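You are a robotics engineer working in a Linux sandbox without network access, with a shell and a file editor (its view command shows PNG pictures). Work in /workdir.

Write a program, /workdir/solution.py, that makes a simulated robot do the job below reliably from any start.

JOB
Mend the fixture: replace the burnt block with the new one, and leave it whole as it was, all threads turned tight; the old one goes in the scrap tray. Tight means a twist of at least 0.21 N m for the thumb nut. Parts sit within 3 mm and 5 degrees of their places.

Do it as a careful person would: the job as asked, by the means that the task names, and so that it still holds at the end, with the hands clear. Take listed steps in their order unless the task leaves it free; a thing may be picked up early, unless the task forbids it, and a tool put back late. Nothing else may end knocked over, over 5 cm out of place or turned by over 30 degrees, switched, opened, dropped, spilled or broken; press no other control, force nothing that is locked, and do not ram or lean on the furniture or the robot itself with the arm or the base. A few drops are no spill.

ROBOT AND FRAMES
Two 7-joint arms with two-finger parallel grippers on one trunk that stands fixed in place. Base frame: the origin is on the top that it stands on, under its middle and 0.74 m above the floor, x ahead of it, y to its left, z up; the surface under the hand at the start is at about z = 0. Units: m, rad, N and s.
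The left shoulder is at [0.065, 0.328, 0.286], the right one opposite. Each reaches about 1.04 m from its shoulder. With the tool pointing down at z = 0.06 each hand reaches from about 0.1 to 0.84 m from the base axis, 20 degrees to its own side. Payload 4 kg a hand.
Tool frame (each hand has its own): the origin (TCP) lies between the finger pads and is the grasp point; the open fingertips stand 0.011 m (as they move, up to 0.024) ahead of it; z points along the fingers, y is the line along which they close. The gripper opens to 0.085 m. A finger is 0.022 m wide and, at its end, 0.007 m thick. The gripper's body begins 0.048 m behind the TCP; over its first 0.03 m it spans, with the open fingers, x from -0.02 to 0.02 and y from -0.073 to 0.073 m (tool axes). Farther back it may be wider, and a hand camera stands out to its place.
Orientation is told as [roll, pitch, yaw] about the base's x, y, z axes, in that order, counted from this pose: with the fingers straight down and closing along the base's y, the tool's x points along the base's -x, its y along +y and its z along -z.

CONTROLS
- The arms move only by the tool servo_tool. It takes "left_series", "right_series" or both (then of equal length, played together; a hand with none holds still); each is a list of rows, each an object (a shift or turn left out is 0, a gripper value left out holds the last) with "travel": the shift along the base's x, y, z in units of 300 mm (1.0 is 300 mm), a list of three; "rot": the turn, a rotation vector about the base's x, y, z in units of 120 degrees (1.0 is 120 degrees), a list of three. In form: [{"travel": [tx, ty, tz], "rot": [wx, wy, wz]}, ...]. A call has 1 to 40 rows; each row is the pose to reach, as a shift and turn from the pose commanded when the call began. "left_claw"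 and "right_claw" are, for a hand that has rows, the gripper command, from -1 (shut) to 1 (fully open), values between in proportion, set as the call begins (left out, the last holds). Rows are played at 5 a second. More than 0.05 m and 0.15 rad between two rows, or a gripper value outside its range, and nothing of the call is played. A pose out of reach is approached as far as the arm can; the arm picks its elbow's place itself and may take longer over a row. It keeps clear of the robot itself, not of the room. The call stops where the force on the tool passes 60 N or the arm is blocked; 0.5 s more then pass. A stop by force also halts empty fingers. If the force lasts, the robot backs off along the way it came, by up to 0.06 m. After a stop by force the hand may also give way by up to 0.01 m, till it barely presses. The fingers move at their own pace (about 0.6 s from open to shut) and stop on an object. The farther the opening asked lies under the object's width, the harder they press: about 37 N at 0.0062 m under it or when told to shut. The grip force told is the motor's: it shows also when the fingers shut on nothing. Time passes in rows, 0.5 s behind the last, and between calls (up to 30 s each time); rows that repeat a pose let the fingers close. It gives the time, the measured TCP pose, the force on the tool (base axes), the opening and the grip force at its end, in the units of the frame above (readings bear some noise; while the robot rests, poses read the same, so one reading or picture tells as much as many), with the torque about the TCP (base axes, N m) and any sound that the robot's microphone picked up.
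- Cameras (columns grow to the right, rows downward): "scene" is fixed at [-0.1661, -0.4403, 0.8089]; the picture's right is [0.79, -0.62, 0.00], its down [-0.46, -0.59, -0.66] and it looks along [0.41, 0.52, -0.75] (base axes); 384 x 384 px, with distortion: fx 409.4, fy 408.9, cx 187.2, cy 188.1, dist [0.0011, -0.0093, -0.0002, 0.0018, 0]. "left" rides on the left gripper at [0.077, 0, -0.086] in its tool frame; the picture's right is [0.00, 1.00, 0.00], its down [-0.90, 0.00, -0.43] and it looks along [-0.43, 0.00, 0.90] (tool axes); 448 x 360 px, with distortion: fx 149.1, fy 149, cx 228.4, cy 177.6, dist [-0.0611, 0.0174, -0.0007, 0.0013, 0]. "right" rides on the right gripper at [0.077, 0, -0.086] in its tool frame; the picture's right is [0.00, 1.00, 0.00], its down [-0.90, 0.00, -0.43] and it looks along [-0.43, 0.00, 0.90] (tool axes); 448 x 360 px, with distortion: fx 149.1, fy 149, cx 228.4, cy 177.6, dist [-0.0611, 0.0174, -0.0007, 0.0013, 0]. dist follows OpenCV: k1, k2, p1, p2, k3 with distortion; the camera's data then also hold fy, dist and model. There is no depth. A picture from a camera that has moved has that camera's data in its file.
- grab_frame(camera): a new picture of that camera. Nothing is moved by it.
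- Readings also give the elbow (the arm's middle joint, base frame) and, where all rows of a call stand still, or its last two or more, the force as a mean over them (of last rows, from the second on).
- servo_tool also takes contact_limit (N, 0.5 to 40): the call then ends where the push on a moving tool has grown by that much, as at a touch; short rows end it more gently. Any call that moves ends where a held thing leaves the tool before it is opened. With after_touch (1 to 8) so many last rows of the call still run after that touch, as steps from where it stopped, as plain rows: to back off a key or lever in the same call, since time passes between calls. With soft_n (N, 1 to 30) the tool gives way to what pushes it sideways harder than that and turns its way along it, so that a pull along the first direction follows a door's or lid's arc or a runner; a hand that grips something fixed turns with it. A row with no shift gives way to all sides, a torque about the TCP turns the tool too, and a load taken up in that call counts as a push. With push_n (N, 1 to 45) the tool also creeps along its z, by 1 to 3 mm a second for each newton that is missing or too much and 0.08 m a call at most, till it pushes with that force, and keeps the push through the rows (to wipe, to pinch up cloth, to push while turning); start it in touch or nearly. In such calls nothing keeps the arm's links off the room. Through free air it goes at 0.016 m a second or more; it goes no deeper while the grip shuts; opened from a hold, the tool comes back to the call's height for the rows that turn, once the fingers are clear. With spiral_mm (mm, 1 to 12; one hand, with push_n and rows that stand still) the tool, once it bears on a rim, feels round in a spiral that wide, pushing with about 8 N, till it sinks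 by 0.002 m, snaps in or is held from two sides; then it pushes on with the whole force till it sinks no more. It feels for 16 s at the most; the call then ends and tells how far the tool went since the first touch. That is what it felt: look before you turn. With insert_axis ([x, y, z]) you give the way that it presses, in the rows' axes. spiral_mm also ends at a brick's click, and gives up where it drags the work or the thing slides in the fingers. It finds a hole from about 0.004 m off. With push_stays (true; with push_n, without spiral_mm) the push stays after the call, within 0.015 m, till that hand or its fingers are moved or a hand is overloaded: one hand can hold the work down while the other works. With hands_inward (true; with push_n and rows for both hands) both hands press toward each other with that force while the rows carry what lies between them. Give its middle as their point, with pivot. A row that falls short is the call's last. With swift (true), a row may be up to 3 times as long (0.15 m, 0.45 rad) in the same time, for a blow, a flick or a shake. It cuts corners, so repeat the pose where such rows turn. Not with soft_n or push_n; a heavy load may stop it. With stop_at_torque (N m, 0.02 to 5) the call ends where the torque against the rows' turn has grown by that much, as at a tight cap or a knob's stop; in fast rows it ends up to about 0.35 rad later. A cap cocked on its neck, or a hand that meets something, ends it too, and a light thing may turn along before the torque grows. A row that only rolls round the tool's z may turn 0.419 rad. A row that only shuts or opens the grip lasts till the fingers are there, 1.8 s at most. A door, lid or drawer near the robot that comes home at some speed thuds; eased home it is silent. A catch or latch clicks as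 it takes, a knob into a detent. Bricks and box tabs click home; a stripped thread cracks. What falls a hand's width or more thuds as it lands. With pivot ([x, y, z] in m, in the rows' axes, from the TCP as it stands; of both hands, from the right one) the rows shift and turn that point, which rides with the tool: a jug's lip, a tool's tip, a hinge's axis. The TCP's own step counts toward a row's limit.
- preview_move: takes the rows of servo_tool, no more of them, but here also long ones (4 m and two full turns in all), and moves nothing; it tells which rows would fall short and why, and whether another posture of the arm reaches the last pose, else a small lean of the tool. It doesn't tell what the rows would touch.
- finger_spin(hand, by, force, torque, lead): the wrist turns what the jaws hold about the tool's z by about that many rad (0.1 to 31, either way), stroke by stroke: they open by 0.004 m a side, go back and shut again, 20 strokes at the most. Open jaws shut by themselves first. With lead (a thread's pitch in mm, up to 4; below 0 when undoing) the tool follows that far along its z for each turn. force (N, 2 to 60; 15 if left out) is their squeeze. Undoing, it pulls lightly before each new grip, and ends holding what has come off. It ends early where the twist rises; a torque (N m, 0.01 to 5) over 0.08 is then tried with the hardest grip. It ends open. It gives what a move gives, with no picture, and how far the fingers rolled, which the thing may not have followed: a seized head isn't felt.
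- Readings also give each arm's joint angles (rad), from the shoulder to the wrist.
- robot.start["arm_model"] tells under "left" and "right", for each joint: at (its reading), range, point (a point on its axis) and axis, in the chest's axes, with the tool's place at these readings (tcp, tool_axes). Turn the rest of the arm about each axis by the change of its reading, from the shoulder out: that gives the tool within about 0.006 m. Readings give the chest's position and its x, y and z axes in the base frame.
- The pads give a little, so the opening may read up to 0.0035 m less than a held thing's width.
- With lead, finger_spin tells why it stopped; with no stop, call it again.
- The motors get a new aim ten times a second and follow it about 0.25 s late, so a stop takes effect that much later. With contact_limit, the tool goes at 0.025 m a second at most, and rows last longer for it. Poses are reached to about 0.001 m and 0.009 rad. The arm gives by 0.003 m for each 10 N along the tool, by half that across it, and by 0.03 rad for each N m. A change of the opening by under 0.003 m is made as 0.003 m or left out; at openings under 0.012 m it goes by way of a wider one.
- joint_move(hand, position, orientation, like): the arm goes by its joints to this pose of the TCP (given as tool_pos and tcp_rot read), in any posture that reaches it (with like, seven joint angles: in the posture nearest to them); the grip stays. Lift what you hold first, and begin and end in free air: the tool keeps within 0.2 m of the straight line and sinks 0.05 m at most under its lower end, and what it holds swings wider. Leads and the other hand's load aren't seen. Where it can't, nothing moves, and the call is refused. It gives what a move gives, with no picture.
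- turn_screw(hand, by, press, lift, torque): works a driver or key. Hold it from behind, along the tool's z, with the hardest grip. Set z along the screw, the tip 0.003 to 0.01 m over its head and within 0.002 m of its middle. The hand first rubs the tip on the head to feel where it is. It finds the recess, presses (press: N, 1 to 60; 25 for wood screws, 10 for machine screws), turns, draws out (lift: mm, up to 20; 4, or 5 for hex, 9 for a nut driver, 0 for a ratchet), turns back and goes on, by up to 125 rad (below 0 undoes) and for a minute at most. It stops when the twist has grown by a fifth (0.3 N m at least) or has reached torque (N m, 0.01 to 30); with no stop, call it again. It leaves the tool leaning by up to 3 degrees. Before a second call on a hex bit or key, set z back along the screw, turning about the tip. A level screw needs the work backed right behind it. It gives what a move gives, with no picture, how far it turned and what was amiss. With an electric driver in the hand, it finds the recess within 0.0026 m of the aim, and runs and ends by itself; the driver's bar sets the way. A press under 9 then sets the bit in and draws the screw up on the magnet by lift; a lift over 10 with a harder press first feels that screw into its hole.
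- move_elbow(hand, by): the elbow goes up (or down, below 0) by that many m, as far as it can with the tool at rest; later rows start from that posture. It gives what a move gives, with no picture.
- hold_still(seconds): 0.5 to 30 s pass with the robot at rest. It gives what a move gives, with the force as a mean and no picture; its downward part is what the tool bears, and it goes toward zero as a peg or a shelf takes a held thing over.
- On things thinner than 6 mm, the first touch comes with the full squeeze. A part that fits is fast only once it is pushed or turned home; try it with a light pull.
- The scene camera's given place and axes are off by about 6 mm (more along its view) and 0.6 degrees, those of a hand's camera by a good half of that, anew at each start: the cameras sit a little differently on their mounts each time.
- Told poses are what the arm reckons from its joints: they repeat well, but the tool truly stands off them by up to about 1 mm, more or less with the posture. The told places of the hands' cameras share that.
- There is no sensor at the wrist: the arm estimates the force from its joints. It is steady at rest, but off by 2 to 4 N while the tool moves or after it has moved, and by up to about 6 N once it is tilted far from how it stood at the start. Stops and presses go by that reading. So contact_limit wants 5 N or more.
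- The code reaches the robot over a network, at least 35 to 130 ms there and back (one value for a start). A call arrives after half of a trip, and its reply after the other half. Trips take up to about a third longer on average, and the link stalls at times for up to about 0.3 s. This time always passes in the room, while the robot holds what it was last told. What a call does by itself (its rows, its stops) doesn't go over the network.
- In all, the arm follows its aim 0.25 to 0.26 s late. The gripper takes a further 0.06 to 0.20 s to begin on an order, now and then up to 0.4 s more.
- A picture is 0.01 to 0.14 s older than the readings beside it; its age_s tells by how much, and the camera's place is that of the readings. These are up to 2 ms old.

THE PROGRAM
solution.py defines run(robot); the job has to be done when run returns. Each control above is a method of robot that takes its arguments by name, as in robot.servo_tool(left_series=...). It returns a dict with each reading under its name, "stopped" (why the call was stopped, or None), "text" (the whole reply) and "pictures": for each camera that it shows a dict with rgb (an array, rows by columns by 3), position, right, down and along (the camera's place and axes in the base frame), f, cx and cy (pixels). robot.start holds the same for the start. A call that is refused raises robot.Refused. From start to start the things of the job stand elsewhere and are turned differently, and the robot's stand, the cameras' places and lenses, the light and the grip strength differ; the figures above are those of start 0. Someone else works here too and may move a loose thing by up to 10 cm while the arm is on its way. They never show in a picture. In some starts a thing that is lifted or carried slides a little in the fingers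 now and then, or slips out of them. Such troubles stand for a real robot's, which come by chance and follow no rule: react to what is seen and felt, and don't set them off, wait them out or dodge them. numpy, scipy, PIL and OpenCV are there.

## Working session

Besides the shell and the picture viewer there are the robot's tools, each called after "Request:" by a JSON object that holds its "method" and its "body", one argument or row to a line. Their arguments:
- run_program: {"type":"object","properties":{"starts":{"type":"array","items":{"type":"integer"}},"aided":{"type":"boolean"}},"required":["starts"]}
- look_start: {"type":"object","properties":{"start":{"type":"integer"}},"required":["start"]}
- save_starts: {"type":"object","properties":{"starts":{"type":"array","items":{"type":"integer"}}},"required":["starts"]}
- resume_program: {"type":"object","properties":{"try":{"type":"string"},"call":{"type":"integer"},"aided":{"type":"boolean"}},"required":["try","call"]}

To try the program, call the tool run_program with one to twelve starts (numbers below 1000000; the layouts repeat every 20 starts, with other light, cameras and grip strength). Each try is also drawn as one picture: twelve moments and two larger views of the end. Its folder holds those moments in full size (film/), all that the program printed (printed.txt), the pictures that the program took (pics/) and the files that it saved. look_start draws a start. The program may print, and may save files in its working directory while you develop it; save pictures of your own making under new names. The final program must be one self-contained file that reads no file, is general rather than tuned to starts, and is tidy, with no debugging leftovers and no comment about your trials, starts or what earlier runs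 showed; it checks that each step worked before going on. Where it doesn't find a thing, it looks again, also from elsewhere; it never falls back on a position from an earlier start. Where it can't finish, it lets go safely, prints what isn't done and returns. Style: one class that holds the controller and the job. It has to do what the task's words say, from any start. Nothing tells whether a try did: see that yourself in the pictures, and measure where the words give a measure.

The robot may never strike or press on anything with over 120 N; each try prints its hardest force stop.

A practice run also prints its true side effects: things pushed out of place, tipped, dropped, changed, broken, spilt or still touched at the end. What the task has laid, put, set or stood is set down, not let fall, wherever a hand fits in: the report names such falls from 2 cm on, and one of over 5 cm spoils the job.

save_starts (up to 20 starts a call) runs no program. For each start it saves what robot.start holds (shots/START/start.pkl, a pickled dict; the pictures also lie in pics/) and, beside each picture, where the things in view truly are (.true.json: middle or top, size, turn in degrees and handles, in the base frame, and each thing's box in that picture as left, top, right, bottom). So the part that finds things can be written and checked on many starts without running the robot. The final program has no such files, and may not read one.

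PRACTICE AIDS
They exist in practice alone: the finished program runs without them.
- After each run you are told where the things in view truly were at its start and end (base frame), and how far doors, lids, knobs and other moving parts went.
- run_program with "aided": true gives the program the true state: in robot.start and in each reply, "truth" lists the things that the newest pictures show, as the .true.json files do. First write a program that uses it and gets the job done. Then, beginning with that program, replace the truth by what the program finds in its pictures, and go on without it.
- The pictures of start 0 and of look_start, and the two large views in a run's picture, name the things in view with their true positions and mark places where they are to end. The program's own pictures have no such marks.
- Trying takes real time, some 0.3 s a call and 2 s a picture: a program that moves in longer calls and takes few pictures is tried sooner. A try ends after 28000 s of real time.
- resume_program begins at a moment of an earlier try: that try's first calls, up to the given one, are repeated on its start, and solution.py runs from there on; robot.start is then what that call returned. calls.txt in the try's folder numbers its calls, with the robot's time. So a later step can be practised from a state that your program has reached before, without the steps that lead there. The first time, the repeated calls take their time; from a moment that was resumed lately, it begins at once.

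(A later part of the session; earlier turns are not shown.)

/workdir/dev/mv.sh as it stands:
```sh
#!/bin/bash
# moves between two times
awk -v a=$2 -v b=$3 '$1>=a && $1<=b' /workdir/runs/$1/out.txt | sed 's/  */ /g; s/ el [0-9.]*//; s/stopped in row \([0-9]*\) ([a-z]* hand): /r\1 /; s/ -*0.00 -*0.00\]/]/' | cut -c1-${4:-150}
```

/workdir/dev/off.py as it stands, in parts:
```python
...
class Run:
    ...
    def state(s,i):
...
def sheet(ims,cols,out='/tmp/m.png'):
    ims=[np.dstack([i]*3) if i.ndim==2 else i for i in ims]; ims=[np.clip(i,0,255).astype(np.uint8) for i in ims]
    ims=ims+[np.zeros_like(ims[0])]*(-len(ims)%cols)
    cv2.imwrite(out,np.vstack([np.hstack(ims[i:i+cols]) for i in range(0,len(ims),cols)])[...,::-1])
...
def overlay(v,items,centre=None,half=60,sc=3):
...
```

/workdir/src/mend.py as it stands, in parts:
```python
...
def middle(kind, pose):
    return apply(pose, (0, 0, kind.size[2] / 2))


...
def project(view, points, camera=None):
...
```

```bash
cd /workdir; grep -n "LOOK" runs/031_start46/out.txt | awk '$2>=895 && $2<=970' | head -30; grep "thumb nut" runs/031_start46/out.txt | awk '$1<890' | sed 's/  */ /g' | cut -c1-140 | tail -22; grep "thumb nut" runs/031_start47/out.txt | awk '$1<1110' | sed 's/  */ /g' | cut -c1-140 | grep "fit\|DETECT" | tail -40
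```

```text
716: 896.2    LOOK 93
724: 898.2    LOOK 94
729: 898.2      LOOK 95
731: 901.9      LOOK 96
733: 905.6      LOOK 97
738: 913.7      LOOK 98
741: 916.5      LOOK 99
743: 918.9      LOOK 100
745: 922.1      LOOK 101
750: 930.0      LOOK 102
753: 932.8      LOOK 103
755: 935.0      LOOK 104
757: 938.5      LOOK 105
763: 948.4     LOOK 106
770: 949.9    LOOK 107
775: 949.9      LOOK 108
777: 953.6      LOOK 109
779: 957.2      LOOK 110
785: 966.2     LOOK 111
793: 967.7    LOOK 112
798: 967.7      LOOK 113
 91.2 > pick thumb nut
 91.2 > unscrew thumb nut
 197.7 > lay_aside thumb nut
 202.6 > spot_is_free thumb nut
 202.6 > set_down thumb nut
 212.2 > find thumb nut
 212.2 fit thumb nut 0.88 at [270.8 -20.7 0.0] moved [0.8 -0.7 0.0] E [-0.2 -0.7 -0.5] yaw 0.0 tilt 0/0
 212.2 fit thumb nut 0.53 at [270.4 -22.6 15.0] moved [0.4 -2.6 0.0] E [-0.6 -2.6 -0.5] yaw 0.0 tilt 0/0
 212.2 > take_off thumb nut
 212.2 > find thumb nut
 214.0 fit thumb nut 0.96 at [204.4 70.0 76.0] moved [-0.2 -0.2 0.0] E [-0.6 0.0 0.5] yaw -0.0 tilt 0/0
 214.0 fit thumb nut 0.96 at [204.4 70.0 76.0] moved [-0.2 -0.2 0.0] E [-0.6 0.0 0.5] yaw -0.0 tilt 0/0
 214.0 fit thumb nut 0.87 at [204.4 74.2 83.5] moved [-0.2 4.0 -0.0] E [-0.6 4.2 8.0] yaw -0.0 tilt 0/0
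 214.0 fit thumb nut 0.18 at [203.2 66.5 88.5] moved [-1.4 -3.7 -0.0] E [-1.8 -3.5 13.0] yaw 0.0 tilt 0/0
 214.0 > pick thumb nut
 214.0 > unscrew thumb nut
 316.6 > lay_aside thumb nut
 321.5 > spot_is_free thumb nut
 321.5 > set_down thumb nut
 330.8 > find thumb nut
 330.8 fit thumb nut 0.86 at [200.3 -39.8 0.0] moved [0.3 0.2 0.0] E [0.3 0.2 -0.5] yaw 0.0 tilt 0/0
 330.8 fit thumb nut 0.53 at [199.6 -41.8 15.0] moved [-0.4 -1.8 0.0] E [-0.4 -1.8 -0.5] yaw 0.0 tilt 0/0
 214.1 fit thumb nut 0.55 at [249.1 -32.3 15.0] moved [-0.9 -2.3 0.0] E [0.1 -1.3 -0.5] yaw 0.0 tilt 0/0
 216.1 fit thumb nut 0.96 at [205.7 70.3 76.0] moved [0.0 0.4 0.0] E [0.7 0.3 0.5] yaw 0.0 tilt 0/0
 216.1 fit thumb nut 0.96 at [205.7 70.3 76.0] moved [0.0 0.4 0.0] E [0.7 0.3 0.5] yaw 0.0 tilt 0/0
 216.1 fit thumb nut 0.87 at [206.2 74.4 83.5] moved [0.5 4.5 -0.0] E [1.2 4.4 8.0] yaw 0.0 tilt 0/0
 216.1 fit thumb nut 0.19 at [205.0 67.2 88.5] moved [-0.6 -2.7 0.0] E [0.0 -2.8 13.0] yaw 0.0 tilt 0/0
 334.7 fit thumb nut 0.75 at [206.9 72.7 88.5] moved [1.8 3.1 -0.0] E [1.9 2.7 5.0] yaw 0.0 tilt 0/0
 334.7 fit thumb nut 0.71 at [204.4 67.1 76.0] moved [-1.3 -2.8 0.0] E [-0.6 -2.9 -7.5] yaw 0.0 tilt 0/0
 334.7 fit thumb nut 0.88 at [205.9 70.4 83.5] moved [0.2 0.6 0.0] E [0.9 0.4 0.0] yaw 0.0 tilt 0/0
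 334.7 fit thumb nut 0.75 at [206.9 72.7 88.5] moved [1.2 2.9 -0.0] E [1.9 2.7 5.0] yaw 0.0 tilt 0/0
 341.8 DETECT thumb nut 0.73 place [205.9 70.4 91.0] at [205.9 70.2 91.0] up [0.00 0.00 1.00] E [0.9 0.2 -0.0] yaw 0.0 tilt 0/0
 372.5 fit thumb nut 0.90 at [180.4 -40.6 0.0] moved [0.4 -0.6 0.0] E [1.4 0.4 -0.5] yaw 0.0 tilt 0/0
 372.5 fit thumb nut 0.54 at [182.0 -41.2 15.0] moved [2.0 -1.2 0.0] E [3.0 -0.2 -0.5] yaw 0.0 tilt 0/0
 847.8 fit thumb nut 0.92 at [179.4 -40.9 0.0] moved [-1.0 -0.4 0.0] E [0.4 0.1 -0.5] yaw 0.0 tilt 0/0
 847.8 fit thumb nut 0.55 at [179.1 -42.7 15.0] moved [-1.3 -2.1 0.0] E [0.1 -1.7 -0.5] yaw 0.0 tilt 0/0
 850.4 fit thumb nut 0.85 at [179.1 -40.2 0.0] moved [-0.3 0.8 0.0] E [0.1 0.8 -0.5] yaw 0.0 tilt 0/0
 850.4 fit thumb nut 0.39 at [178.7 -43.7 15.0] moved [-0.7 -2.8 0.0] E [-0.3 -2.7 -0.5] yaw 0.0 tilt 0/0
 865.6 fit thumb nut 0.00 at [206.0 70.6 111.0] moved [0.1 1.1 -0.0] E [-46.0 96.6 110.5] yaw -0.0 tilt 0/0
 868.6 fit thumb nut 0.00 at [179.0 -40.4 0.0] moved [-0.1 -0.1 0.0] E [-55.0 2.6 -6.5] yaw 0.0 tilt 0/69
 868.6 fit thumb nut 0.00 at [178.9 -40.5 15.0] moved [-0.2 -0.2 0.0] E [-55.1 2.5 -6.5] yaw 0.0 tilt 0/69
 876.3 DETECT thumb nut 0.75 place [237.5 -45.0 20.0] at [252.4 -26.0 11.4] up [0.00 0.00 1.00] E [0.4 -0.0 3.4] yaw 0.0 tilt 0/0
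 885.5 fit thumb nut 0.78 at [254.1 -23.5 3.9] moved [1.7 2.6 -0.0] E [2.1 2.5 3.4] yaw 0.0 tilt 0/0
 885.5 fit thumb nut 0.43 at [248.6 -28.2 18.9] moved [-3.8 -2.2 0.0] E [-3.4 -2.2 3.4] yaw 0.0 tilt 0/0
 898.5 fit thumb nut 0.76 at [206.1 70.4 110.2] moved [0.2 0.2 -0.2] E [2.0 3.3 3.8] yaw 0.0 tilt 1/0
 927.4 fit thumb nut 0.74 at [206.5 72.5 88.5] moved [-0.3 1.1 -0.0] E [1.5 2.5 5.0] yaw 0.0 tilt 0/0
 927.4 fit thumb nut 0.68 at [203.2 67.1 76.0] moved [-2.5 -2.8 0.0] E [-1.8 -2.9 -7.5] yaw 0.0 tilt 0/0
 927.4 fit thumb nut 0.82 at [205.0 70.2 83.5] moved [-0.7 0.4 0.0] E [-0.0 0.2 0.0] yaw 0.0 tilt 0/0
 927.4 fit thumb nut 0.73 at [206.5 72.5 88.5] moved [0.9 2.6 -0.0] E [1.5 2.5 5.0] yaw 0.0 tilt 0/0
 935.5 DETECT thumb nut 0.72 place [206.5 72.5 96.0] at [204.9 69.7 90.9] up [0.00 0.00 1.00] E [-0.1 -0.3 -0.1] yaw -0.0 tilt 0/0
 955.8 fit thumb nut 0.84 at [207.2 69.5 110.4] moved [1.5 -0.3 0.1] E [1.2 0.5 -1.1] yaw -0.0 tilt 0/0
 963.4 fit thumb nut 0.91 at [206.0 70.4 83.5] moved [0.3 0.6 -0.0] E [1.0 0.4 -0.0] yaw -0.0 tilt 0/0
 963.4 fit thumb nut 0.79 at [210.0 69.7 76.0] moved [4.3 -0.2 0.0] E [5.0 -0.3 -7.5] yaw 0.0 tilt 0/0
 963.4 fit thumb nut 0.91 at [206.0 70.5 83.5] moved [0.3 0.6 -0.0] E [1.0 0.5 -0.0] yaw 0.0 tilt 0/0
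 963.4 fit thumb nut 0.80 at [203.1 70.9 88.5] moved [-2.5 1.0 -0.0] E [-1.9 0.9 5.0] yaw 0.0 tilt 0/0
1093.0 fit thumb nut 0.96 at [206.1 70.2 76.0] moved [0.4 0.4 -0.0] E [1.1 0.2 0.5] yaw 0.0 tilt 0/0
1093.0 fit thumb nut 0.96 at [206.1 70.2 76.0] moved [0.4 0.4 -0.0] E [1.1 0.2 0.5] yaw 0.0 tilt 0/0
1093.0 fit thumb nut 0.81 at [201.8 70.3 83.5] moved [-3.9 0.4 -0.0] E [-3.2 0.3 8.0] yaw 0.0 tilt 0/0
1093.0 fit thumb nut 0.13 at [207.0 70.4 88.5] moved [1.3 0.6 0.0] E [2.0 0.4 13.0] yaw 0.0 tilt 0/0
1097.4 fit thumb nut 0.00 at [247.5 -32.8 0.0] moved [-2.1 -2.3 0.0] E [18.5 9.2 -6.5] yaw 0.0 tilt 0/90
1097.4 fit thumb nut 0.00 at [245.7 -34.1 15.0] moved [-3.9 -3.5 0.0] E [16.7 7.9 -6.5] yaw 0.0 tilt 0/90
1104.5 DETECT thumb nut 0.51 place [227.5 -40.0 20.0] at [229.6 -41.9 15.2] up [-0.99 0.10 -0.00] E [0.3 0.3 1.2] yaw 0.0 tilt 90/90
```

```bash
cd /workdir/dev; cat > /tmp/v.py <<'E'
import sys; sys.path.insert(0,'/workdir/dev')
from off import *
ims=[]
for name,idx in (('031_start46',(103,104,105,106,107,111)),):
    r=Run(name)
    for i in idx:
        m,v,l=r.state(i)
        m2,_,_=r.state(106)
        p=m2.parts[l['doing'][1]]
        t=[t for t in l['truth'] if t['name']=='thumb nut']
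        print(i,[ (t.get('centre'),t.get('size'),t.get('tilt')) for t in t])
        c=project(v,middle(p.kind,p.pose))
        ims.append(overlay(v,[(p.kind.solids,p.pose)],c,half=30,sc=6))
sheet(ims,3)
E
python /tmp/v.py
```

```text
103 [([0.271, -0.02, 0.008], [0.03, 0.03, 0.015], 0), ([0.191, -0.027, 0.014], [0.03, 0.03, 0.015], 90)]
104 [([0.271, -0.02, 0.008], [0.03, 0.03, 0.015], 0), ([0.191, -0.027, 0.014], [0.03, 0.03, 0.015], 90)]
105 [([0.271, -0.02, 0.008], [0.03, 0.03, 0.015], 0), ([0.191, -0.027, 0.014], [0.03, 0.03, 0.015], 90)]
106 [([0.271, -0.02, 0.008], [0.03, 0.03, 0.015], 0), ([0.191, -0.027, 0.014], [0.03, 0.03, 0.015], 90)]
107 [([0.271, -0.02, 0.008], [0.03, 0.03, 0.015], 0), ([0.191, -0.027, 0.014], [0.03, 0.03, 0.015], 90)]
111 [([0.271, -0.02, 0.008], [0.03, 0.03, 0.015], 0), ([0.191, -0.027, 0.014], [0.03, 0.03, 0.015], 90)]
```

View /tmp/m.png

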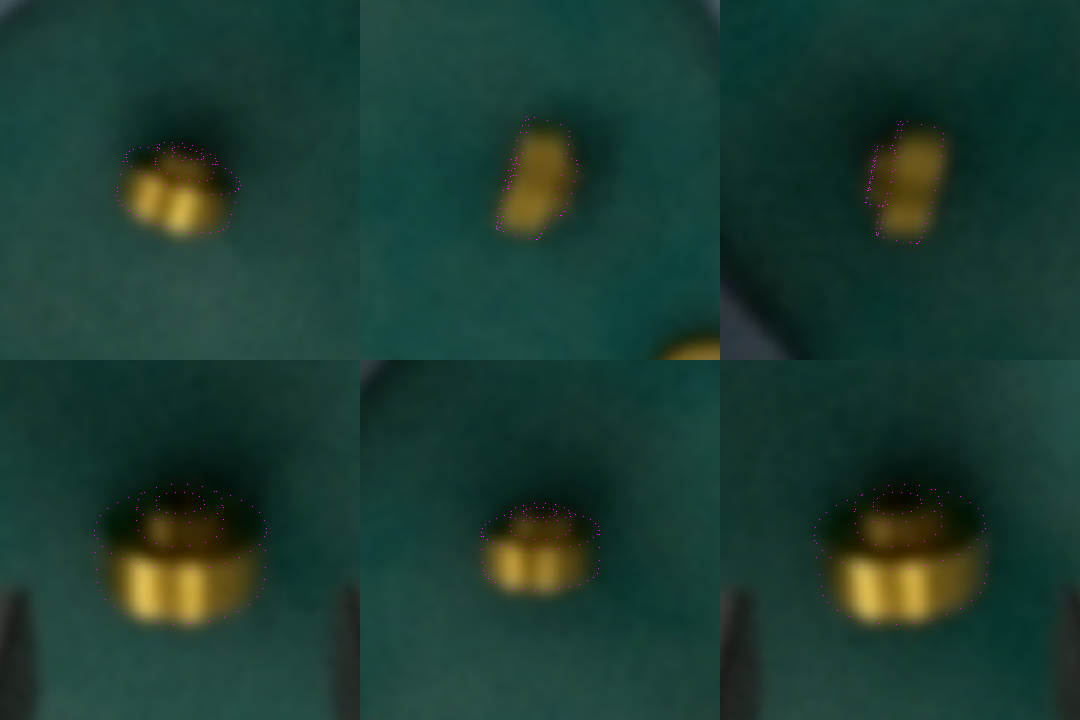

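```bash
cd /workdir; dev/mv.sh 031_start58 600 700 175 | grep -v "LOOK\|> find" | head -90
```

```text
 600.8 . 1 to [231.1 -2.4 145.0] [-1.96] err [-0.3 -0.3 -0.1] [-0 0 -5] F [1 -1 -0] gap [28.0] q [1.7 0.4 0.8 2.0 -0.4 0.9 0.6] ['heard: thud, thud']
 602.0 . 1 to [231.1 -2.4 145.0] [-1.96] err [-0.3 -0.3 -0.1] [-0 0 -5] F [1 -1 -0] gap [12.8] q [1.7 0.4 0.8 2.0 -0.4 0.9 0.6] STOP None 
 602.0 SLIP sleeve at [231.1 -2.4 145.0]
 603.8 . 5 to [205.5 169.8 145.0] [-2.12] err [-0.2 -0.2 -0.1] [-2 -4 3] F [-0 -1 -0] gap [12.8] q [1.7 0.8 0.8 1.5 -0.6 1.1 0.2] 
 604.8 . 2 to [205.5 169.8 140.0] [-2.12] err [-0.1 0.1 0.3] [-2 -2 3] F [-1 -1 -1] gap [12.8] q [1.7 0.8 0.8 1.5 -0.6 1.1 0.2] 
 604.8 > sits_true sleeve
 604.8 fit sleeve 0.00 at [205.9 170.5 110.8] moved [0.6 0.7 -0.0] E [16.0 159.5 110.8] yaw -0.0 tilt 0/0
 604.8 < sits_true FALSE
 605.9 . 2 to [205.5 169.8 145.0] [-2.12] err [-0.2 -0.4 -0.6] [-2 -3 2] F [-0 -0 -2] gap [12.8] q [1.7 0.8 0.8 1.5 -0.6 1.1 0.2] 
 607.7 . 5 to [231.1 -2.4 145.0] [-2.32] err [-0.1 -0.3 -0.3] [-3 3 -3] F [1 1 -0] gap [12.8] q [1.8 0.5 1.0 2.0 -0.5 0.9 0.3] 
 607.7 fit sleeve 0.00 at [241.1 -3.2 -0.0] moved [10.0 -0.8 -0.0] E [51.1 -14.2 -0.0] yaw -0.0 tilt 0/0
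 607.7 > search sleeve
 607.7 > examine sleeve
 609.6 . 5 to [145.0 -5.0 145.0] [-2.09] err [-0.3 -0.7 -0.5] [-1 -1 -2] F [0 2 1] gap [12.8] q [2.0 0.4 0.9 2.1 -0.4 0.8 0.2] 
 611.9 . 5 to [145.0 -5.0 145.0] [-0.49] err [0.2 -0.5 -0.1] [-2 1 -5] F [1 -0 -0] gap [12.8] q [1.1 0.3 -0.3 2.1 0.1 0.7 1.2] 
 615.3 . 9 to [145.0 -5.0 145.0] [-3.69] err [0.5 0.1 -0.8] [-6 3 -4] F [0 -0 -0] gap [12.8] q [2.3 0.8 1.6 2.1 -0.9 1.2 -0.9] 
 615.3 DETECT sleeve 0.79 place [145.0 -5.0 20.0] at [144.4 -6.5 10.1] up [-1.00 -0.03 0.00] E [0.4 0.5 1.1] yaw 0.0 tilt 90/90
 615.3 > pick sleeve
 615.3 > grasp sleeve
 621.3 . 9 to [147.6 14.2 145.0] [-3.16 -0.39 0.24] err [0.1 -0.1 -0.1] [-1 -1 -3] F [-0 0 -0] gap [34.0] q [1.8 0.8 1.0 1.7 -0.6 1.5 -0.7] 
 622.5 . 3 to [147.6 14.2 59.6] [-3.16 -0.39 0.24] err [-0.0 -0.6 -0.5] [-1 -1 -2] F [1 1 1] gap [34.0] q [1.8 1.0 0.9 1.7 -0.7 1.4 -0.6] 
 622.5 fit sleeve 0.96 at [160.5 -5.9 10.1] moved [1.1 0.1 -0.0] E [1.5 0.6 1.1] yaw 0.0 tilt 90/90
 623.6 . 2 to [148.7 14.2 59.6] [-3.16 -0.39 0.24] err [0.4 -0.1 -0.2] [-2 1 -3] F [0 1 0] gap [34.0] q [1.8 1.0 0.9 1.7 -0.7 1.4 -0.6] 
 625.5 . 6 to [149.0 3.5 33.8] [-3.16 -0.39 0.24] err [0.2 -0.3 -0.3] [-2 1 -3] F [0 0 -0] gap [34.0] q [1.8 1.0 0.9 1.8 -0.7 1.3 -0.6] 
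 626.6 . 1 to [149.0 3.5 33.8] [-3.16 -0.39 0.24] err [-0.0 -0.2 0.3] [-2 1 -3] F [0 1 0] gap [17.6] q [1.8 1.0 0.9 1.8 -0.7 1.3 -0.6] 
 626.6 NOT SQUARE sleeve width 0.02 up in tool [0.97 0.00 -0.25] at [-11.9 -0.0 29.7]
 628.3 . 13 to [149.0 3.5 145.0] [-3.16 -0.39 0.24] err [0.6 -0.0 -79.7] [-0 1 4] F [1 -1 -3] gap [1.6] q [1.8 0.9 0.9 1.8 -0.7 1.4 -0.6] STOP r4 the held thing left the tool;
 628.3 < pick FALSE
 629.7 . 4 to [149.6 3.5 145.0] [-3.16 -0.39 0.25] err [-0.7 -0.6 0.2] [-1 -0 -4] F [0 -0 -0] gap [12.8] q [1.8 0.8 1.0 1.7 -0.6 1.5 -0.6] 
 631.3 . 5 to [149.6 3.5 145.0] [-3.16] err [-0.2 -0.8 -0.2] [-4 -4 1] F [0 -0 -0] gap [12.8] q [2.2 0.5 1.2 2.1 -0.6 0.9 -0.6] 
 631.3 fit sleeve 0.45 at [126.1 0.6 10.1] moved [-4.9 7.6 -0.0] E [0.1 0.4 1.1] yaw -0.0 tilt 90/90
 631.3 > search sleeve
 631.3 > examine sleeve
 635.1 . 13 to [142.5 0.0 145.0] [-1.54] err [-0.1 0.3 0.2] [0 -2 -3] F [-0 0 -0] gap [12.8] q [1.9 0.4 0.7 2.1 -0.3 0.8 0.6] 
 638.2 . 9 to [142.5 0.0 145.0] [-3.95] err [-0.1 -0.6 0.2] [-3 0 3] F [-1 1 -0] gap [12.8] q [2.3 0.8 1.5 2.1 -0.8 1.1 -1.2] 
 638.2 DETECT sleeve 0.79 place [142.5 0.0 20.0] at [141.4 -0.4 10.1] up [0.90 -0.43 0.00] E [0.4 -0.4 1.1] yaw -0.0 tilt 90/90
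 638.2 > pick sleeve
 638.2 > grasp sleeve
 644.1 . 9 to [153.7 16.5 145.0] [-3.63 -0.24 0.40] err [-0.6 -0.3 0.1] [-0 2 1] F [0 0 -1] gap [34.0] q [1.7 0.8 1.1 1.7 -0.7 1.6 -0.9] 
 645.3 . 3 to [153.7 16.5 59.6] [-3.63 -0.24 0.40] err [-0.1 -0.3 -0.3] [-1 0 2] F [1 -0 -0] gap [34.0] q [1.7 1.0 1.0 1.8 -0.9 1.4 -0.8] 
 645.3 fit sleeve 0.97 at [128.8 5.6 10.1] moved [0.9 -0.3 -0.0] E [1.3 -0.7 1.1] yaw -0.0 tilt 90/90
 646.4 . 2 to [154.6 16.2 59.6] [-3.63 -0.24 0.40] err [-0.3 -0.3 0.0] [-0 2 1] F [0 1 0] gap [34.0] q [1.7 1.0 1.0 1.8 -0.9 1.4 -0.8] 
 648.3 . 6 to [150.1 6.5 33.8] [-3.63 -0.24 0.40] err [-0.8 -0.1 -0.3] [-0 2 1] F [1 0 -0] gap [34.0] q [1.7 1.0 0.9 1.9 -0.9 1.3 -0.8] 
 649.5 . 1 to [150.1 6.5 33.8] [-3.63 -0.24 0.40] err [-0.9 -0.1 0.7] [-0 2 1] F [0 1 1] gap [17.2] q [1.7 1.0 1.0 1.8 -0.9 1.3 -0.8] 
 649.5 NOT SQUARE sleeve width 0.02 up in tool [0.97 -0.00 -0.25] at [-11.1 0.0 29.8]
 650.5 . 13 to [150.1 6.5 145.0] [-3.63 -0.24 0.40] err [-0.8 0.0 -95.3] [-1 3 0] F [-0 1 -1] gap [11.6] q [1.7 1.0 1.0 1.8 -0.9 1.4 -0.8] STOP r2 the held thing left the tool
 650.5 < pick FALSE
 650.5 > make_room sleeve
 652.1 . 5 to [149.3 6.5 145.0] [-3.63 -0.24 0.40] err [0.2 -0.2 0.0] [-0 0 -1] F [1 -0 -1] gap [11.6] q [1.8 0.8 1.1 1.8 -0.7 1.5 -0.9] 
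 653.7 . 5 to [149.3 6.5 145.0] [-3.63] err [0.0 -0.1 0.3] [-2 0 -0] F [0 1 -1] gap [11.6] q [2.2 0.6 1.4 2.1 -0.7 1.0 -1.0] 
 653.7 fit sleeve 0.66 at [125.3 3.9 10.1] moved [-3.3 -1.4 -0.0] E [-0.3 0.2 1.1] yaw 0.0 tilt 90/90
 653.7 > examine sleeve
 657.4 . 13 to [138.7 -2.8 145.0] [-2.01] err [-0.2 0.0 0.0] [-1 -3 -1] F [1 -0 -2] gap [11.6] q [2.0 0.4 0.9 2.1 -0.4 0.8 0.3] 
 660.3 . 9 to [138.7 -2.8 145.0] [0.29] err [0.0 -0.3 0.3] [-0 5 1] F [0 1 -1] gap [11.6] q [0.6 0.5 -0.9 2.1 0.5 0.8 1.6] 
 660.3 DETECT sleeve 0.84 place [138.7 -2.8 10.1] at [140.0 -3.4 10.7] up [0.89 -0.44 0.13] E [1.0 -0.4 1.7] yaw 0.0 tilt 83/90
 660.3 > pick sleeve
 660.3 > grasp sleeve
 672.1 . 37 to [143.1 19.0 145.0] [-3.54 -0.58 -0.32] err [0.1 0.2 -0.1] [-2 -1 -5] F [2 -2 -1] gap [34.4] q [1.7 0.7 0.3 1.6 0.2 1.4 -2.0] 
 673.3 . 3 to [143.1 19.0 61.8] [-3.54 -0.58 -0.32] err [0.4 -0.3 -0.1] [-0 -1 -5] F [0 -2 0] gap [34.4] q [1.7 0.9 0.2 1.6 0.2 1.2 -2.0] 
 673.3 fit sleeve 0.83 at [126.7 3.6 8.8] moved [0.1 0.4 -0.0] E [1.1 0.1 1.7] yaw 0.0 tilt 83/90
 674.5 . 2 to [143.2 19.4 61.8] [-3.54 -0.58 -0.32] err [0.3 -0.4 0.2] [0 1 -4] F [0 -2 0] gap [34.4] q [1.7 0.9 0.2 1.6 0.2 1.2 -2.0] 
 676.5 . 7 to [137.4 9.1 32.8] [-3.54 -0.58 -0.32] err [0.3 -0.2 -0.5] [0 -0 -3] F [2 -2 -0] gap [34.4] q [1.7 0.9 0.2 1.7 0.1 1.2 -2.0] 
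 678.0 . 1 to [137.4 9.1 32.8] [-3.54 -0.58 -0.32] err [0.3 -0.1 0.6] [1 -4 -3] F [2 -2 2] gap [18.8] q [1.7 0.9 0.2 1.6 0.1 1.2 -2.0] 
 678.0 NOT SQUARE sleeve width 0.02 up in tool [-0.92 -0.00 -0.40] at [7.7 0.0 31.0]
 679.5 . 13 to [137.4 9.1 145.0] [-3.54 -0.58 -0.32] err [0.2 -0.2 -88.1] [1 1 -2] F [0 -1 -2] gap [12.8] q [1.7 0.9 0.2 1.7 0.2 1.2 -2.0] STOP r3 the held thing left the tool
 679.5 < pick FALSE
 680.9 . 4 to [137.6 8.9 145.0] [-3.54 -0.58 -0.32] err [0.5 -0.3 0.5] [1 2 -1] F [3 -2 -2] gap [12.8] q [1.8 0.7 0.3 1.6 0.2 1.4 -2.0] 
 682.7 . 6 to [137.6 8.9 145.0] [-3.54] err [0.2 0.4 0.0] [2 -2 1] F [1 0 -0] gap [12.8] q [1.5 0.3 0.1 2.1 -0.1 0.8 -1.7] 
 682.7 fit sleeve 0.31 at [148.8 -15.6 10.1] moved [-4.5 -5.6 -0.0] E [3.4 7.3 1.1] yaw -0.0 tilt 90/90
 682.7 > search sleeve
 682.7 > examine sleeve
 686.4 . 13 to [132.5 -15.0 145.0] [-1.94] err [-0.2 -0.1 0.4] [3 2 -1] F [0 1 -0] gap [12.8] q [1.1 0.3 -0.2 2.1 0.1 0.7 -0.3] 
 689.1 . 9 to [132.5 -15.0 145.0] [-3.57] err [-0.2 0.3 0.0] [1 -1 4] F [0 0 0] gap [12.8] q [1.4 0.3 0.1 2.1 -0.0 0.7 -1.7] 
 689.1 DETECT sleeve 0.78 place [132.5 -15.0 20.0] at [131.9 -15.7 10.1] up [-0.85 0.52 0.00] E [-0.1 0.3 1.1] yaw 0.0 tilt 90/90
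 689.1 > pick sleeve
 689.1 > grasp sleeve
 689.1 < grasp FALSE
 689.1 < pick FALSE
 689.1 fit sleeve 0.67 at [144.6 -23.0 10.1] moved [-0.1 0.5 -0.0] E [-0.4 0.6 1.1] yaw 0.0 tilt 90/90
 689.1 > examine sleeve
 696.3 . 13 to [131.6 -15.4 145.0] [-1.97] err [0.6 -0.2 -0.1] [-3 1 -3] F [1 0 0] gap [12.8] q [1.2 0.3 -0.2 2.1 0.1 0.7 -0.3] 
 699.0 . 9 to [131.6 -15.4 145.0] [-3.60] err [-0.2 -0.3 0.0] [-1 5 -0] F [-0 -1 0] gap [12.8] q [1.4 0.3 0.1 2.2 -0.0 0.7 -1.7] 
 699.0 DETECT sleeve 0.79 place [131.6 -15.4 10.1] at [132.2 -16.1 10.1] up [-0.85 0.53 0.00] E [0.2 -0.1 1.1] yaw 0.0 tilt 90/90
 699.0 > pick sleeve
 699.0 > grasp sleeve
 699.0 < grasp FALSE
 699.0 < pick FALSE
 699.0 > make_room sleeve
 699.0 fit sleeve 0.70 at [144.7 -23.6 10.1] moved [-0.2 0.4 -0.0] E [-0.1 0.2 1.1] yaw 0.0 tilt 90/90
 699.0 > examine sleeve
```

```bash
cd /workdir; dev/mv.sh 031_start55 480 640 175 | grep -v "LOOK\|> find" | head -90
```

```text
 481.1 . 7 to [205.1 80.7 145.0] [-1.57] err [-0.0 0.1 0.4] [-4 -1 2] F [1 1 -3] gap [26.1] q [0.7 0.7 -0.9 1.8 0.6 1.0 -0.2] 
 481.1 > lay_aside bridge bar
 482.7 . 5 to [242.5 155.4 145.0] [-1.18] err [0.4 -0.0 -0.6] [-2 -2 -1] F [1 0 -1] gap [26.1] q [0.7 0.8 -0.9 1.5 0.7 1.2 0.2] 
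 484.1 . 1 to [242.5 155.4 145.0] [-1.18] err [0.6 -0.2 -0.5] [-4 -2 -1] F [1 0 -0] gap [33.9] q [0.7 0.8 -0.9 1.5 0.7 1.2 0.2] 
 485.3 . 1 to [242.5 155.4 145.0] [-1.18] err [0.6 -0.2 -0.6] [-4 -2 -1] F [1 0 -0] gap [18.0] q [0.7 0.8 -0.9 1.5 0.7 1.2 0.2] STOP None 
 485.3 SLIP bridge bar at [242.5 155.4 145.0]
 486.8 . 5 to [279.8 230.2 145.0] [-0.78] err [0.6 -0.6 -0.6] [-1 5 2] F [1 1 -1] gap [18.0] q [0.8 1.0 -1.0 1.1 0.8 1.4 0.7] 
 486.8 > spot_is_free bridge bar
 486.8 > set_down bridge bar
 488.1 . 3 to [279.8 230.2 82.5] [-0.78] err [-0.0 0.5 0.0] [-1 1 1] F [1 0 -1] gap [18.0] q [0.8 1.1 -0.9 1.2 0.8 1.2 0.7] 
 490.4 . 8 to [279.8 230.2 42.5] [-0.78] err [0.4 -0.3 -0.4] [-1 1 1] F [2 1 0] gap [18.0] q [0.8 1.1 -0.9 1.2 0.9 1.2 0.6] 
 492.0 . 5 to [279.8 230.2 145.0] [-0.78] err [-0.7 0.5 0.1] [-1 3 0] F [1 1 -0] gap [18.0] q [0.8 1.0 -0.9 1.1 0.8 1.4 0.7] 
 494.5 . 9 to [242.6 155.2 145.0] [-1.55] err [0.6 -0.1 -0.1] [-1 2 -3] F [0 0 -0] gap [18.0] q [0.8 0.8 -0.8 1.5 0.6 1.1 -0.1] 
 494.5 fit bridge bar 0.00 at [246.1 156.9 12.0] moved [3.5 1.7 -0.0] E [-108.9 -22.1 12.0] yaw 21.4 tilt 0/180
 494.5 > search bridge bar
 494.5 > examine bridge bar
 496.3 . 5 to [290.0 137.5 145.0] [-1.75] err [0.5 0.4 -0.4] [2 2 -2] F [-1 0 0] gap [18.0] q [0.7 0.8 -0.8 1.5 0.6 1.1 -0.2] 
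 499.8 . 13 to [307.6 95.1 145.0] [-0.25] err [0.0 0.3 0.2] [-3 2 -4] F [1 0 -0] gap [18.0] q [0.4 0.9 -1.1 1.6 0.9 1.2 1.2] 
 505.6 . 25 to [265.1 52.6 145.0] [-3.48] err [0.1 0.5 0.2] [-2 1 2] F [2 1 -0] gap [18.0] q [0.8 0.5 -0.4 1.8 0.2 0.9 -1.6] 
 505.6 DETECT bridge bar 0.75 place [350.0 137.5 20.0] at [354.5 179.8 11.1] up [0.00 -0.00 -1.00] E [-0.5 0.8 0.1] yaw -0.1 tilt 0/180
 505.6 > pick bridge bar
 505.6 > grasp bridge bar
 515.8 . 17 to [354.5 179.8 145.0] [-1.52] err [0.5 0.6 0.0] [2 3 -3] F [1 1 0] gap [39.9] q [0.7 0.9 -0.8 1.2 0.7 1.3 0.2] 
 517.0 . 3 to [354.5 179.8 58.6] [-1.52] err [0.1 0.6 0.1] [-0 -3 -2] F [0 -1 -1] gap [39.9] q [0.7 1.0 -0.7 1.2 0.7 1.1 0.1] 
 517.0 fit bridge bar 0.90 at [354.6 179.7 22.2] moved [0.1 -0.1 0.1] E [-0.4 0.7 0.2] yaw -0.2 tilt 0/180
 518.1 . 2 to [354.6 179.7 58.6] [-1.52] err [0.1 0.7 0.1] [-0 -2 -2] F [0 -1 -1] gap [39.9] q [0.7 1.0 -0.7 1.3 0.7 1.1 0.1] 
 519.9 . 7 to [354.6 179.7 26.6] [-1.52] err [-1.4 0.6 12.0] [-0 -2 -4] F [-3 -1 1] gap [39.9] q [0.7 1.1 -0.7 1.3 0.7 1.1 0.1] STOP r6 the force on the tool changed by as muc
 520.8 . 2 to [353.2 180.3 36.2] [-1.52] err [1.1 0.2 2.1] [-0 2 -1] F [-3 -1 3] gap [40.5] q [0.7 1.1 -0.7 1.3 0.7 1.1 0.1] 
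 521.6 . 1 to [353.2 180.3 36.2] [-1.52] err [1.2 0.3 1.9] [-0 2 -1] F [-3 -1 3] gap [40.5] q [0.7 1.1 -0.7 1.3 0.7 1.1 0.1] 
 521.6 < grasp FALSE
 521.6 < pick FALSE
 523.1 . 5 to [353.2 180.3 145.0] [-1.52] err [1.2 0.2 0.8] [-0 -0 1] F [-0 -0 -1] gap [39.9] q [0.7 0.9 -0.8 1.2 0.6 1.3 0.2] 
 523.1 fit bridge bar 0.92 at [354.6 179.4 22.1] moved [-0.0 -0.3 0.0] E [-0.4 0.4 0.1] yaw -0.2 tilt 0/180
 523.1 > examine bridge bar
 526.6 . 13 to [354.6 179.4 200.0] [-3.12] err [1.8 -0.5 0.1] [-3 3 0] F [0 1 -2] gap [39.9] q [0.8 0.8 -0.5 1.1 0.3 1.3 -1.2] 
 527.5 . 2 to [354.6 179.4 200.0] [-3.12] err [0.3 -0.1 -0.1] [-1 3 0] F [1 1 -2] gap [39.9] q [0.8 0.8 -0.5 1.1 0.3 1.3 -1.2] 
 531.9 . 11 to [354.6 179.4 145.0] [0.08] err [0.6 0.1 0.3] [2 3 0] F [1 0 -0] gap [39.9] q [0.6 1.1 -1.1 1.2 0.9 1.4 1.6] 
 531.9 DETECT bridge bar 0.76 place [354.6 179.4 11.1] at [354.6 179.6 11.1] up [-0.00 -0.00 -1.00] E [-0.4 0.6 0.1] yaw -0.2 tilt 0/180
 531.9 > pick bridge bar
 531.9 > grasp bridge bar
 541.4 . 13 to [354.6 179.6 145.0] [-1.52] err [-0.1 0.2 -0.3] [0 -0 2] F [0 -0 -0] gap [39.9] q [0.7 0.9 -0.8 1.2 0.7 1.3 0.2] 
 542.5 . 3 to [354.6 179.6 58.5] [-1.52] err [0.6 0.5 -0.3] [2 -0 2] F [1 0 -0] gap [39.9] q [0.7 1.1 -0.8 1.2 0.7 1.1 0.1] 
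 542.5 fit bridge bar 0.91 at [354.7 179.9 22.1] moved [0.1 0.2 0.0] E [-0.3 0.9 0.1] yaw -0.2 tilt 0/180
 543.6 . 2 to [354.7 179.9 58.5] [-1.52] err [0.5 0.2 -0.1] [2 -0 2] F [1 0 -0] gap [39.9] q [0.7 1.1 -0.8 1.3 0.7 1.1 0.1] 
 545.3 . 7 to [354.7 179.9 26.5] [-1.52] err [-0.4 0.9 13.8] [2 0 -0] F [-1 0 -1] gap [39.9] q [0.7 1.1 -0.8 1.3 0.8 1.1 0.1] STOP r6 the force on the tool changed by as much 
 546.2 . 2 to [354.3 180.8 37.9] [-1.52] err [0.2 0.0 2.4] [0 2 0] F [-2 -1 3] gap [39.9] q [0.7 1.1 -0.8 1.3 0.8 1.1 0.1] 
 547.0 . 1 to [354.3 180.8 37.9] [-1.52] err [0.2 0.0 2.4] [0 2 0] F [-2 -0 2] gap [39.9] q [0.7 1.1 -0.8 1.3 0.8 1.1 0.1] 
 547.0 < grasp FALSE
 547.0 < pick FALSE
 547.0 > make_room bridge bar
 547.0 > pick new block
 547.0 > grasp new block
 548.6 . 5 to [354.3 180.8 145.0] [-1.52] err [0.4 -1.0 0.0] [0 -0 2] F [1 1 -0] gap [39.9] q [0.7 0.9 -0.8 1.2 0.7 1.3 0.2] 
 550.2 . 5 to [305.4 113.8 145.0] [-1.98] err [0.5 -1.5 -0.5] [-6 4 -4] F [1 1 -0] gap [44.1] q [0.6 0.8 -0.8 1.5 0.6 1.1 -0.4] 
 551.1 . 2 to [305.4 113.8 145.0] [-1.98] err [-0.0 0.0 0.6] [6 -6 -1] F [1 0 1] gap [44.1] q [0.6 0.8 -0.8 1.5 0.6 1.1 -0.3] 
 552.2 . 3 to [305.4 113.8 63.2] [-1.98] err [-0.0 0.1 -0.5] [5 -3 -0] F [1 1 0] gap [44.1] q [0.7 0.9 -0.7 1.6 0.7 0.9 -0.4] 
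 552.2 fit new block 0.95 at [309.9 116.2 0.1] moved [4.4 2.5 0.0] E [-0.1 1.3 -0.4] yaw -0.0 tilt 0/0
 553.3 . 2 to [309.9 116.3 63.2] [-1.98] err [0.5 0.3 0.7] [5 -3 -0] F [0 1 -0] gap [44.1] q [0.7 0.9 -0.7 1.6 0.7 0.9 -0.4] 
 555.4 . 7 to [309.9 116.3 28.2] [-1.98] err [-0.3 0.1 -0.1] [5 -3 -0] F [1 -0 0] gap [44.1] q [0.7 0.9 -0.6 1.6 0.7 0.9 -0.4] 
 556.4 . 1 to [309.9 116.3 28.2] [-1.98] err [0.0 0.0 0.1] [5 -3 -0] F [1 0 0] gap [30.3] q [0.7 0.9 -0.6 1.6 0.7 0.9 -0.4] 
 561.8 . 13 to [309.9 116.3 145.0] [-1.98] err [-0.1 0.1 0.4] [5 -3 -0] F [0 2 -3] gap [30.3] q [0.6 0.8 -0.8 1.5 0.6 1.1 -0.3] 
 561.8 > lay_aside new block
 563.4 . 5 to [280.0 230.0 145.0] [-1.57] err [0.6 0.7 0.9] [4 2 0] F [0 0 -1] gap [30.3] q [0.9 1.0 -0.8 1.1 0.6 1.3 -0.0] 
 563.4 > spot_is_free new block
 563.4 > set_down new block
 564.7 . 3 to [280.0 230.0 78.2] [-1.57] err [0.1 0.5 0.4] [4 2 0] F [-0 0 -2] gap [30.0] q [0.9 1.0 -0.8 1.2 0.7 1.2 -0.1] 
 567.0 . 8 to [280.0 230.0 38.2] [-1.57] err [0.2 0.5 0.2] [2 -0 2] F [0 1 -0] gap [30.0] q [0.9 1.1 -0.7 1.2 0.7 1.1 -0.1] 
 568.8 . 6 to [280.0 230.0 25.2] [-1.57] err [0.4 0.1 3.3] [2 -2 -0] F [-0 -1 6] gap [30.0] q [0.9 1.1 -0.7 1.2 0.7 1.1 -0.1] 
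 570.0 . 1 to [280.0 230.0 28.0] [-1.57] err [0.4 0.1 0.4] [2 -2 -0] F [1 0 -0] gap [44.1] q [0.9 1.1 -0.7 1.2 0.7 1.1 -0.1] 
 571.6 . 5 to [280.0 230.0 145.0] [-1.57] err [0.0 0.5 0.8] [2 -2 -0] F [1 0 -1] gap [44.1] q [0.9 1.0 -0.8 1.1 0.7 1.3 -0.0] 
 573.3 . 5 to [294.7 179.9 145.0] [-1.72] err [-0.0 -0.2 0.8] [7 -1 -4] F [0 1 -1] gap [44.1] q [0.8 0.9 -0.8 1.3 0.6 1.2 -0.1] 
 573.3 fit bridge bar 0.76 at [354.8 179.6 22.1] moved [0.1 -0.2 -0.0] E [-0.2 0.6 0.1] yaw 0.0 tilt 0/180
 573.3 > examine bridge bar
 575.1 . 5 to [294.8 179.6 145.0] [-1.81] err [0.2 0.1 1.1] [1 0 2] F [0 1 -2] gap [44.1] q [0.8 0.9 -0.8 1.3 0.6 1.2 -0.2] 
 578.5 . 13 to [354.8 179.6 145.0] [-0.31] err [0.7 -0.1 0.4] [7 2 -1] F [-1 1 -1] gap [44.1] q [0.6 1.0 -1.1 1.2 0.9 1.4 1.3] 
 582.3 . 13 to [354.8 179.6 200.0] [-3.51] err [0.1 0.7 0.4] [3 -1 -2] F [0 1 -1] gap [44.1] q [1.4 0.8 0.9 1.1 -0.6 1.4 -1.0] 
 582.3 DETECT bridge bar 0.75 place [354.8 179.6 11.1] at [354.8 179.5 11.1] up [0.00 -0.00 -1.00] E [-0.2 0.5 0.1] yaw -0.0 tilt 0/180
 582.3 > pick bridge bar
 582.3 > grasp bridge bar
 592.9 . 19 to [354.8 179.5 145.0] [-1.52] err [0.1 0.2 0.3] [6 -4 2] F [1 -0 -0] gap [39.9] q [1.2 0.8 0.4 1.2 -0.3 1.2 0.8] 
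 594.1 . 3 to [354.8 179.5 58.5] [-1.52] err [0.2 -0.0 -0.2] [6 -4 2] F [1 1 -1] gap [39.9] q [1.2 0.9 0.4 1.3 -0.3 1.0 0.8] 
 594.1 fit bridge bar 0.91 at [354.4 179.6 22.1] moved [-0.4 0.1 0.1] E [-0.6 0.6 0.1] yaw -0.1 tilt 0/180
 595.3 . 2 to [354.4 179.6 58.5] [-1.52] err [0.6 0.0 0.2] [6 -4 2] F [1 0 -1] gap [39.9] q [1.2 0.9 0.4 1.3 -0.3 1.0 0.8] 
 597.2 . 7 to [354.4 179.6 26.5] [-1.52] err [-0.7 1.8 11.7] [7 2 0] F [-2 1 -0] gap [39.9] q [1.2 0.9 0.4 1.3 -0.4 1.0 0.8] STOP r6 the force on the tool changed by as much a
 598.1 . 2 to [353.7 181.4 35.8] [-1.51] err [0.4 -0.5 2.2] [-0 2 -2] F [-2 2 2] gap [39.9] q [1.2 0.9 0.4 1.3 -0.4 1.0 0.8] 
 598.8 . 1 to [353.7 181.4 35.8] [-1.51] err [0.3 -0.5 2.2] [-0 2 -2] F [-2 2 2] gap [39.9] q [1.2 0.9 0.4 1.3 -0.4 1.0 0.8] 
 598.8 < grasp FALSE
 598.8 < pick FALSE
 600.5 . 5 to [353.7 181.4 145.0] [-1.51] err [1.4 -1.4 0.8] [-1 0 -2] F [0 0 -1] gap [39.9] q [1.2 0.8 0.4 1.2 -0.3 1.2 0.8] 
 600.5 fit bridge bar 0.92 at [354.8 179.1 22.1] moved [0.4 -0.5 0.0] E [-0.2 0.1 0.1] yaw -0.2 tilt 0/180
```

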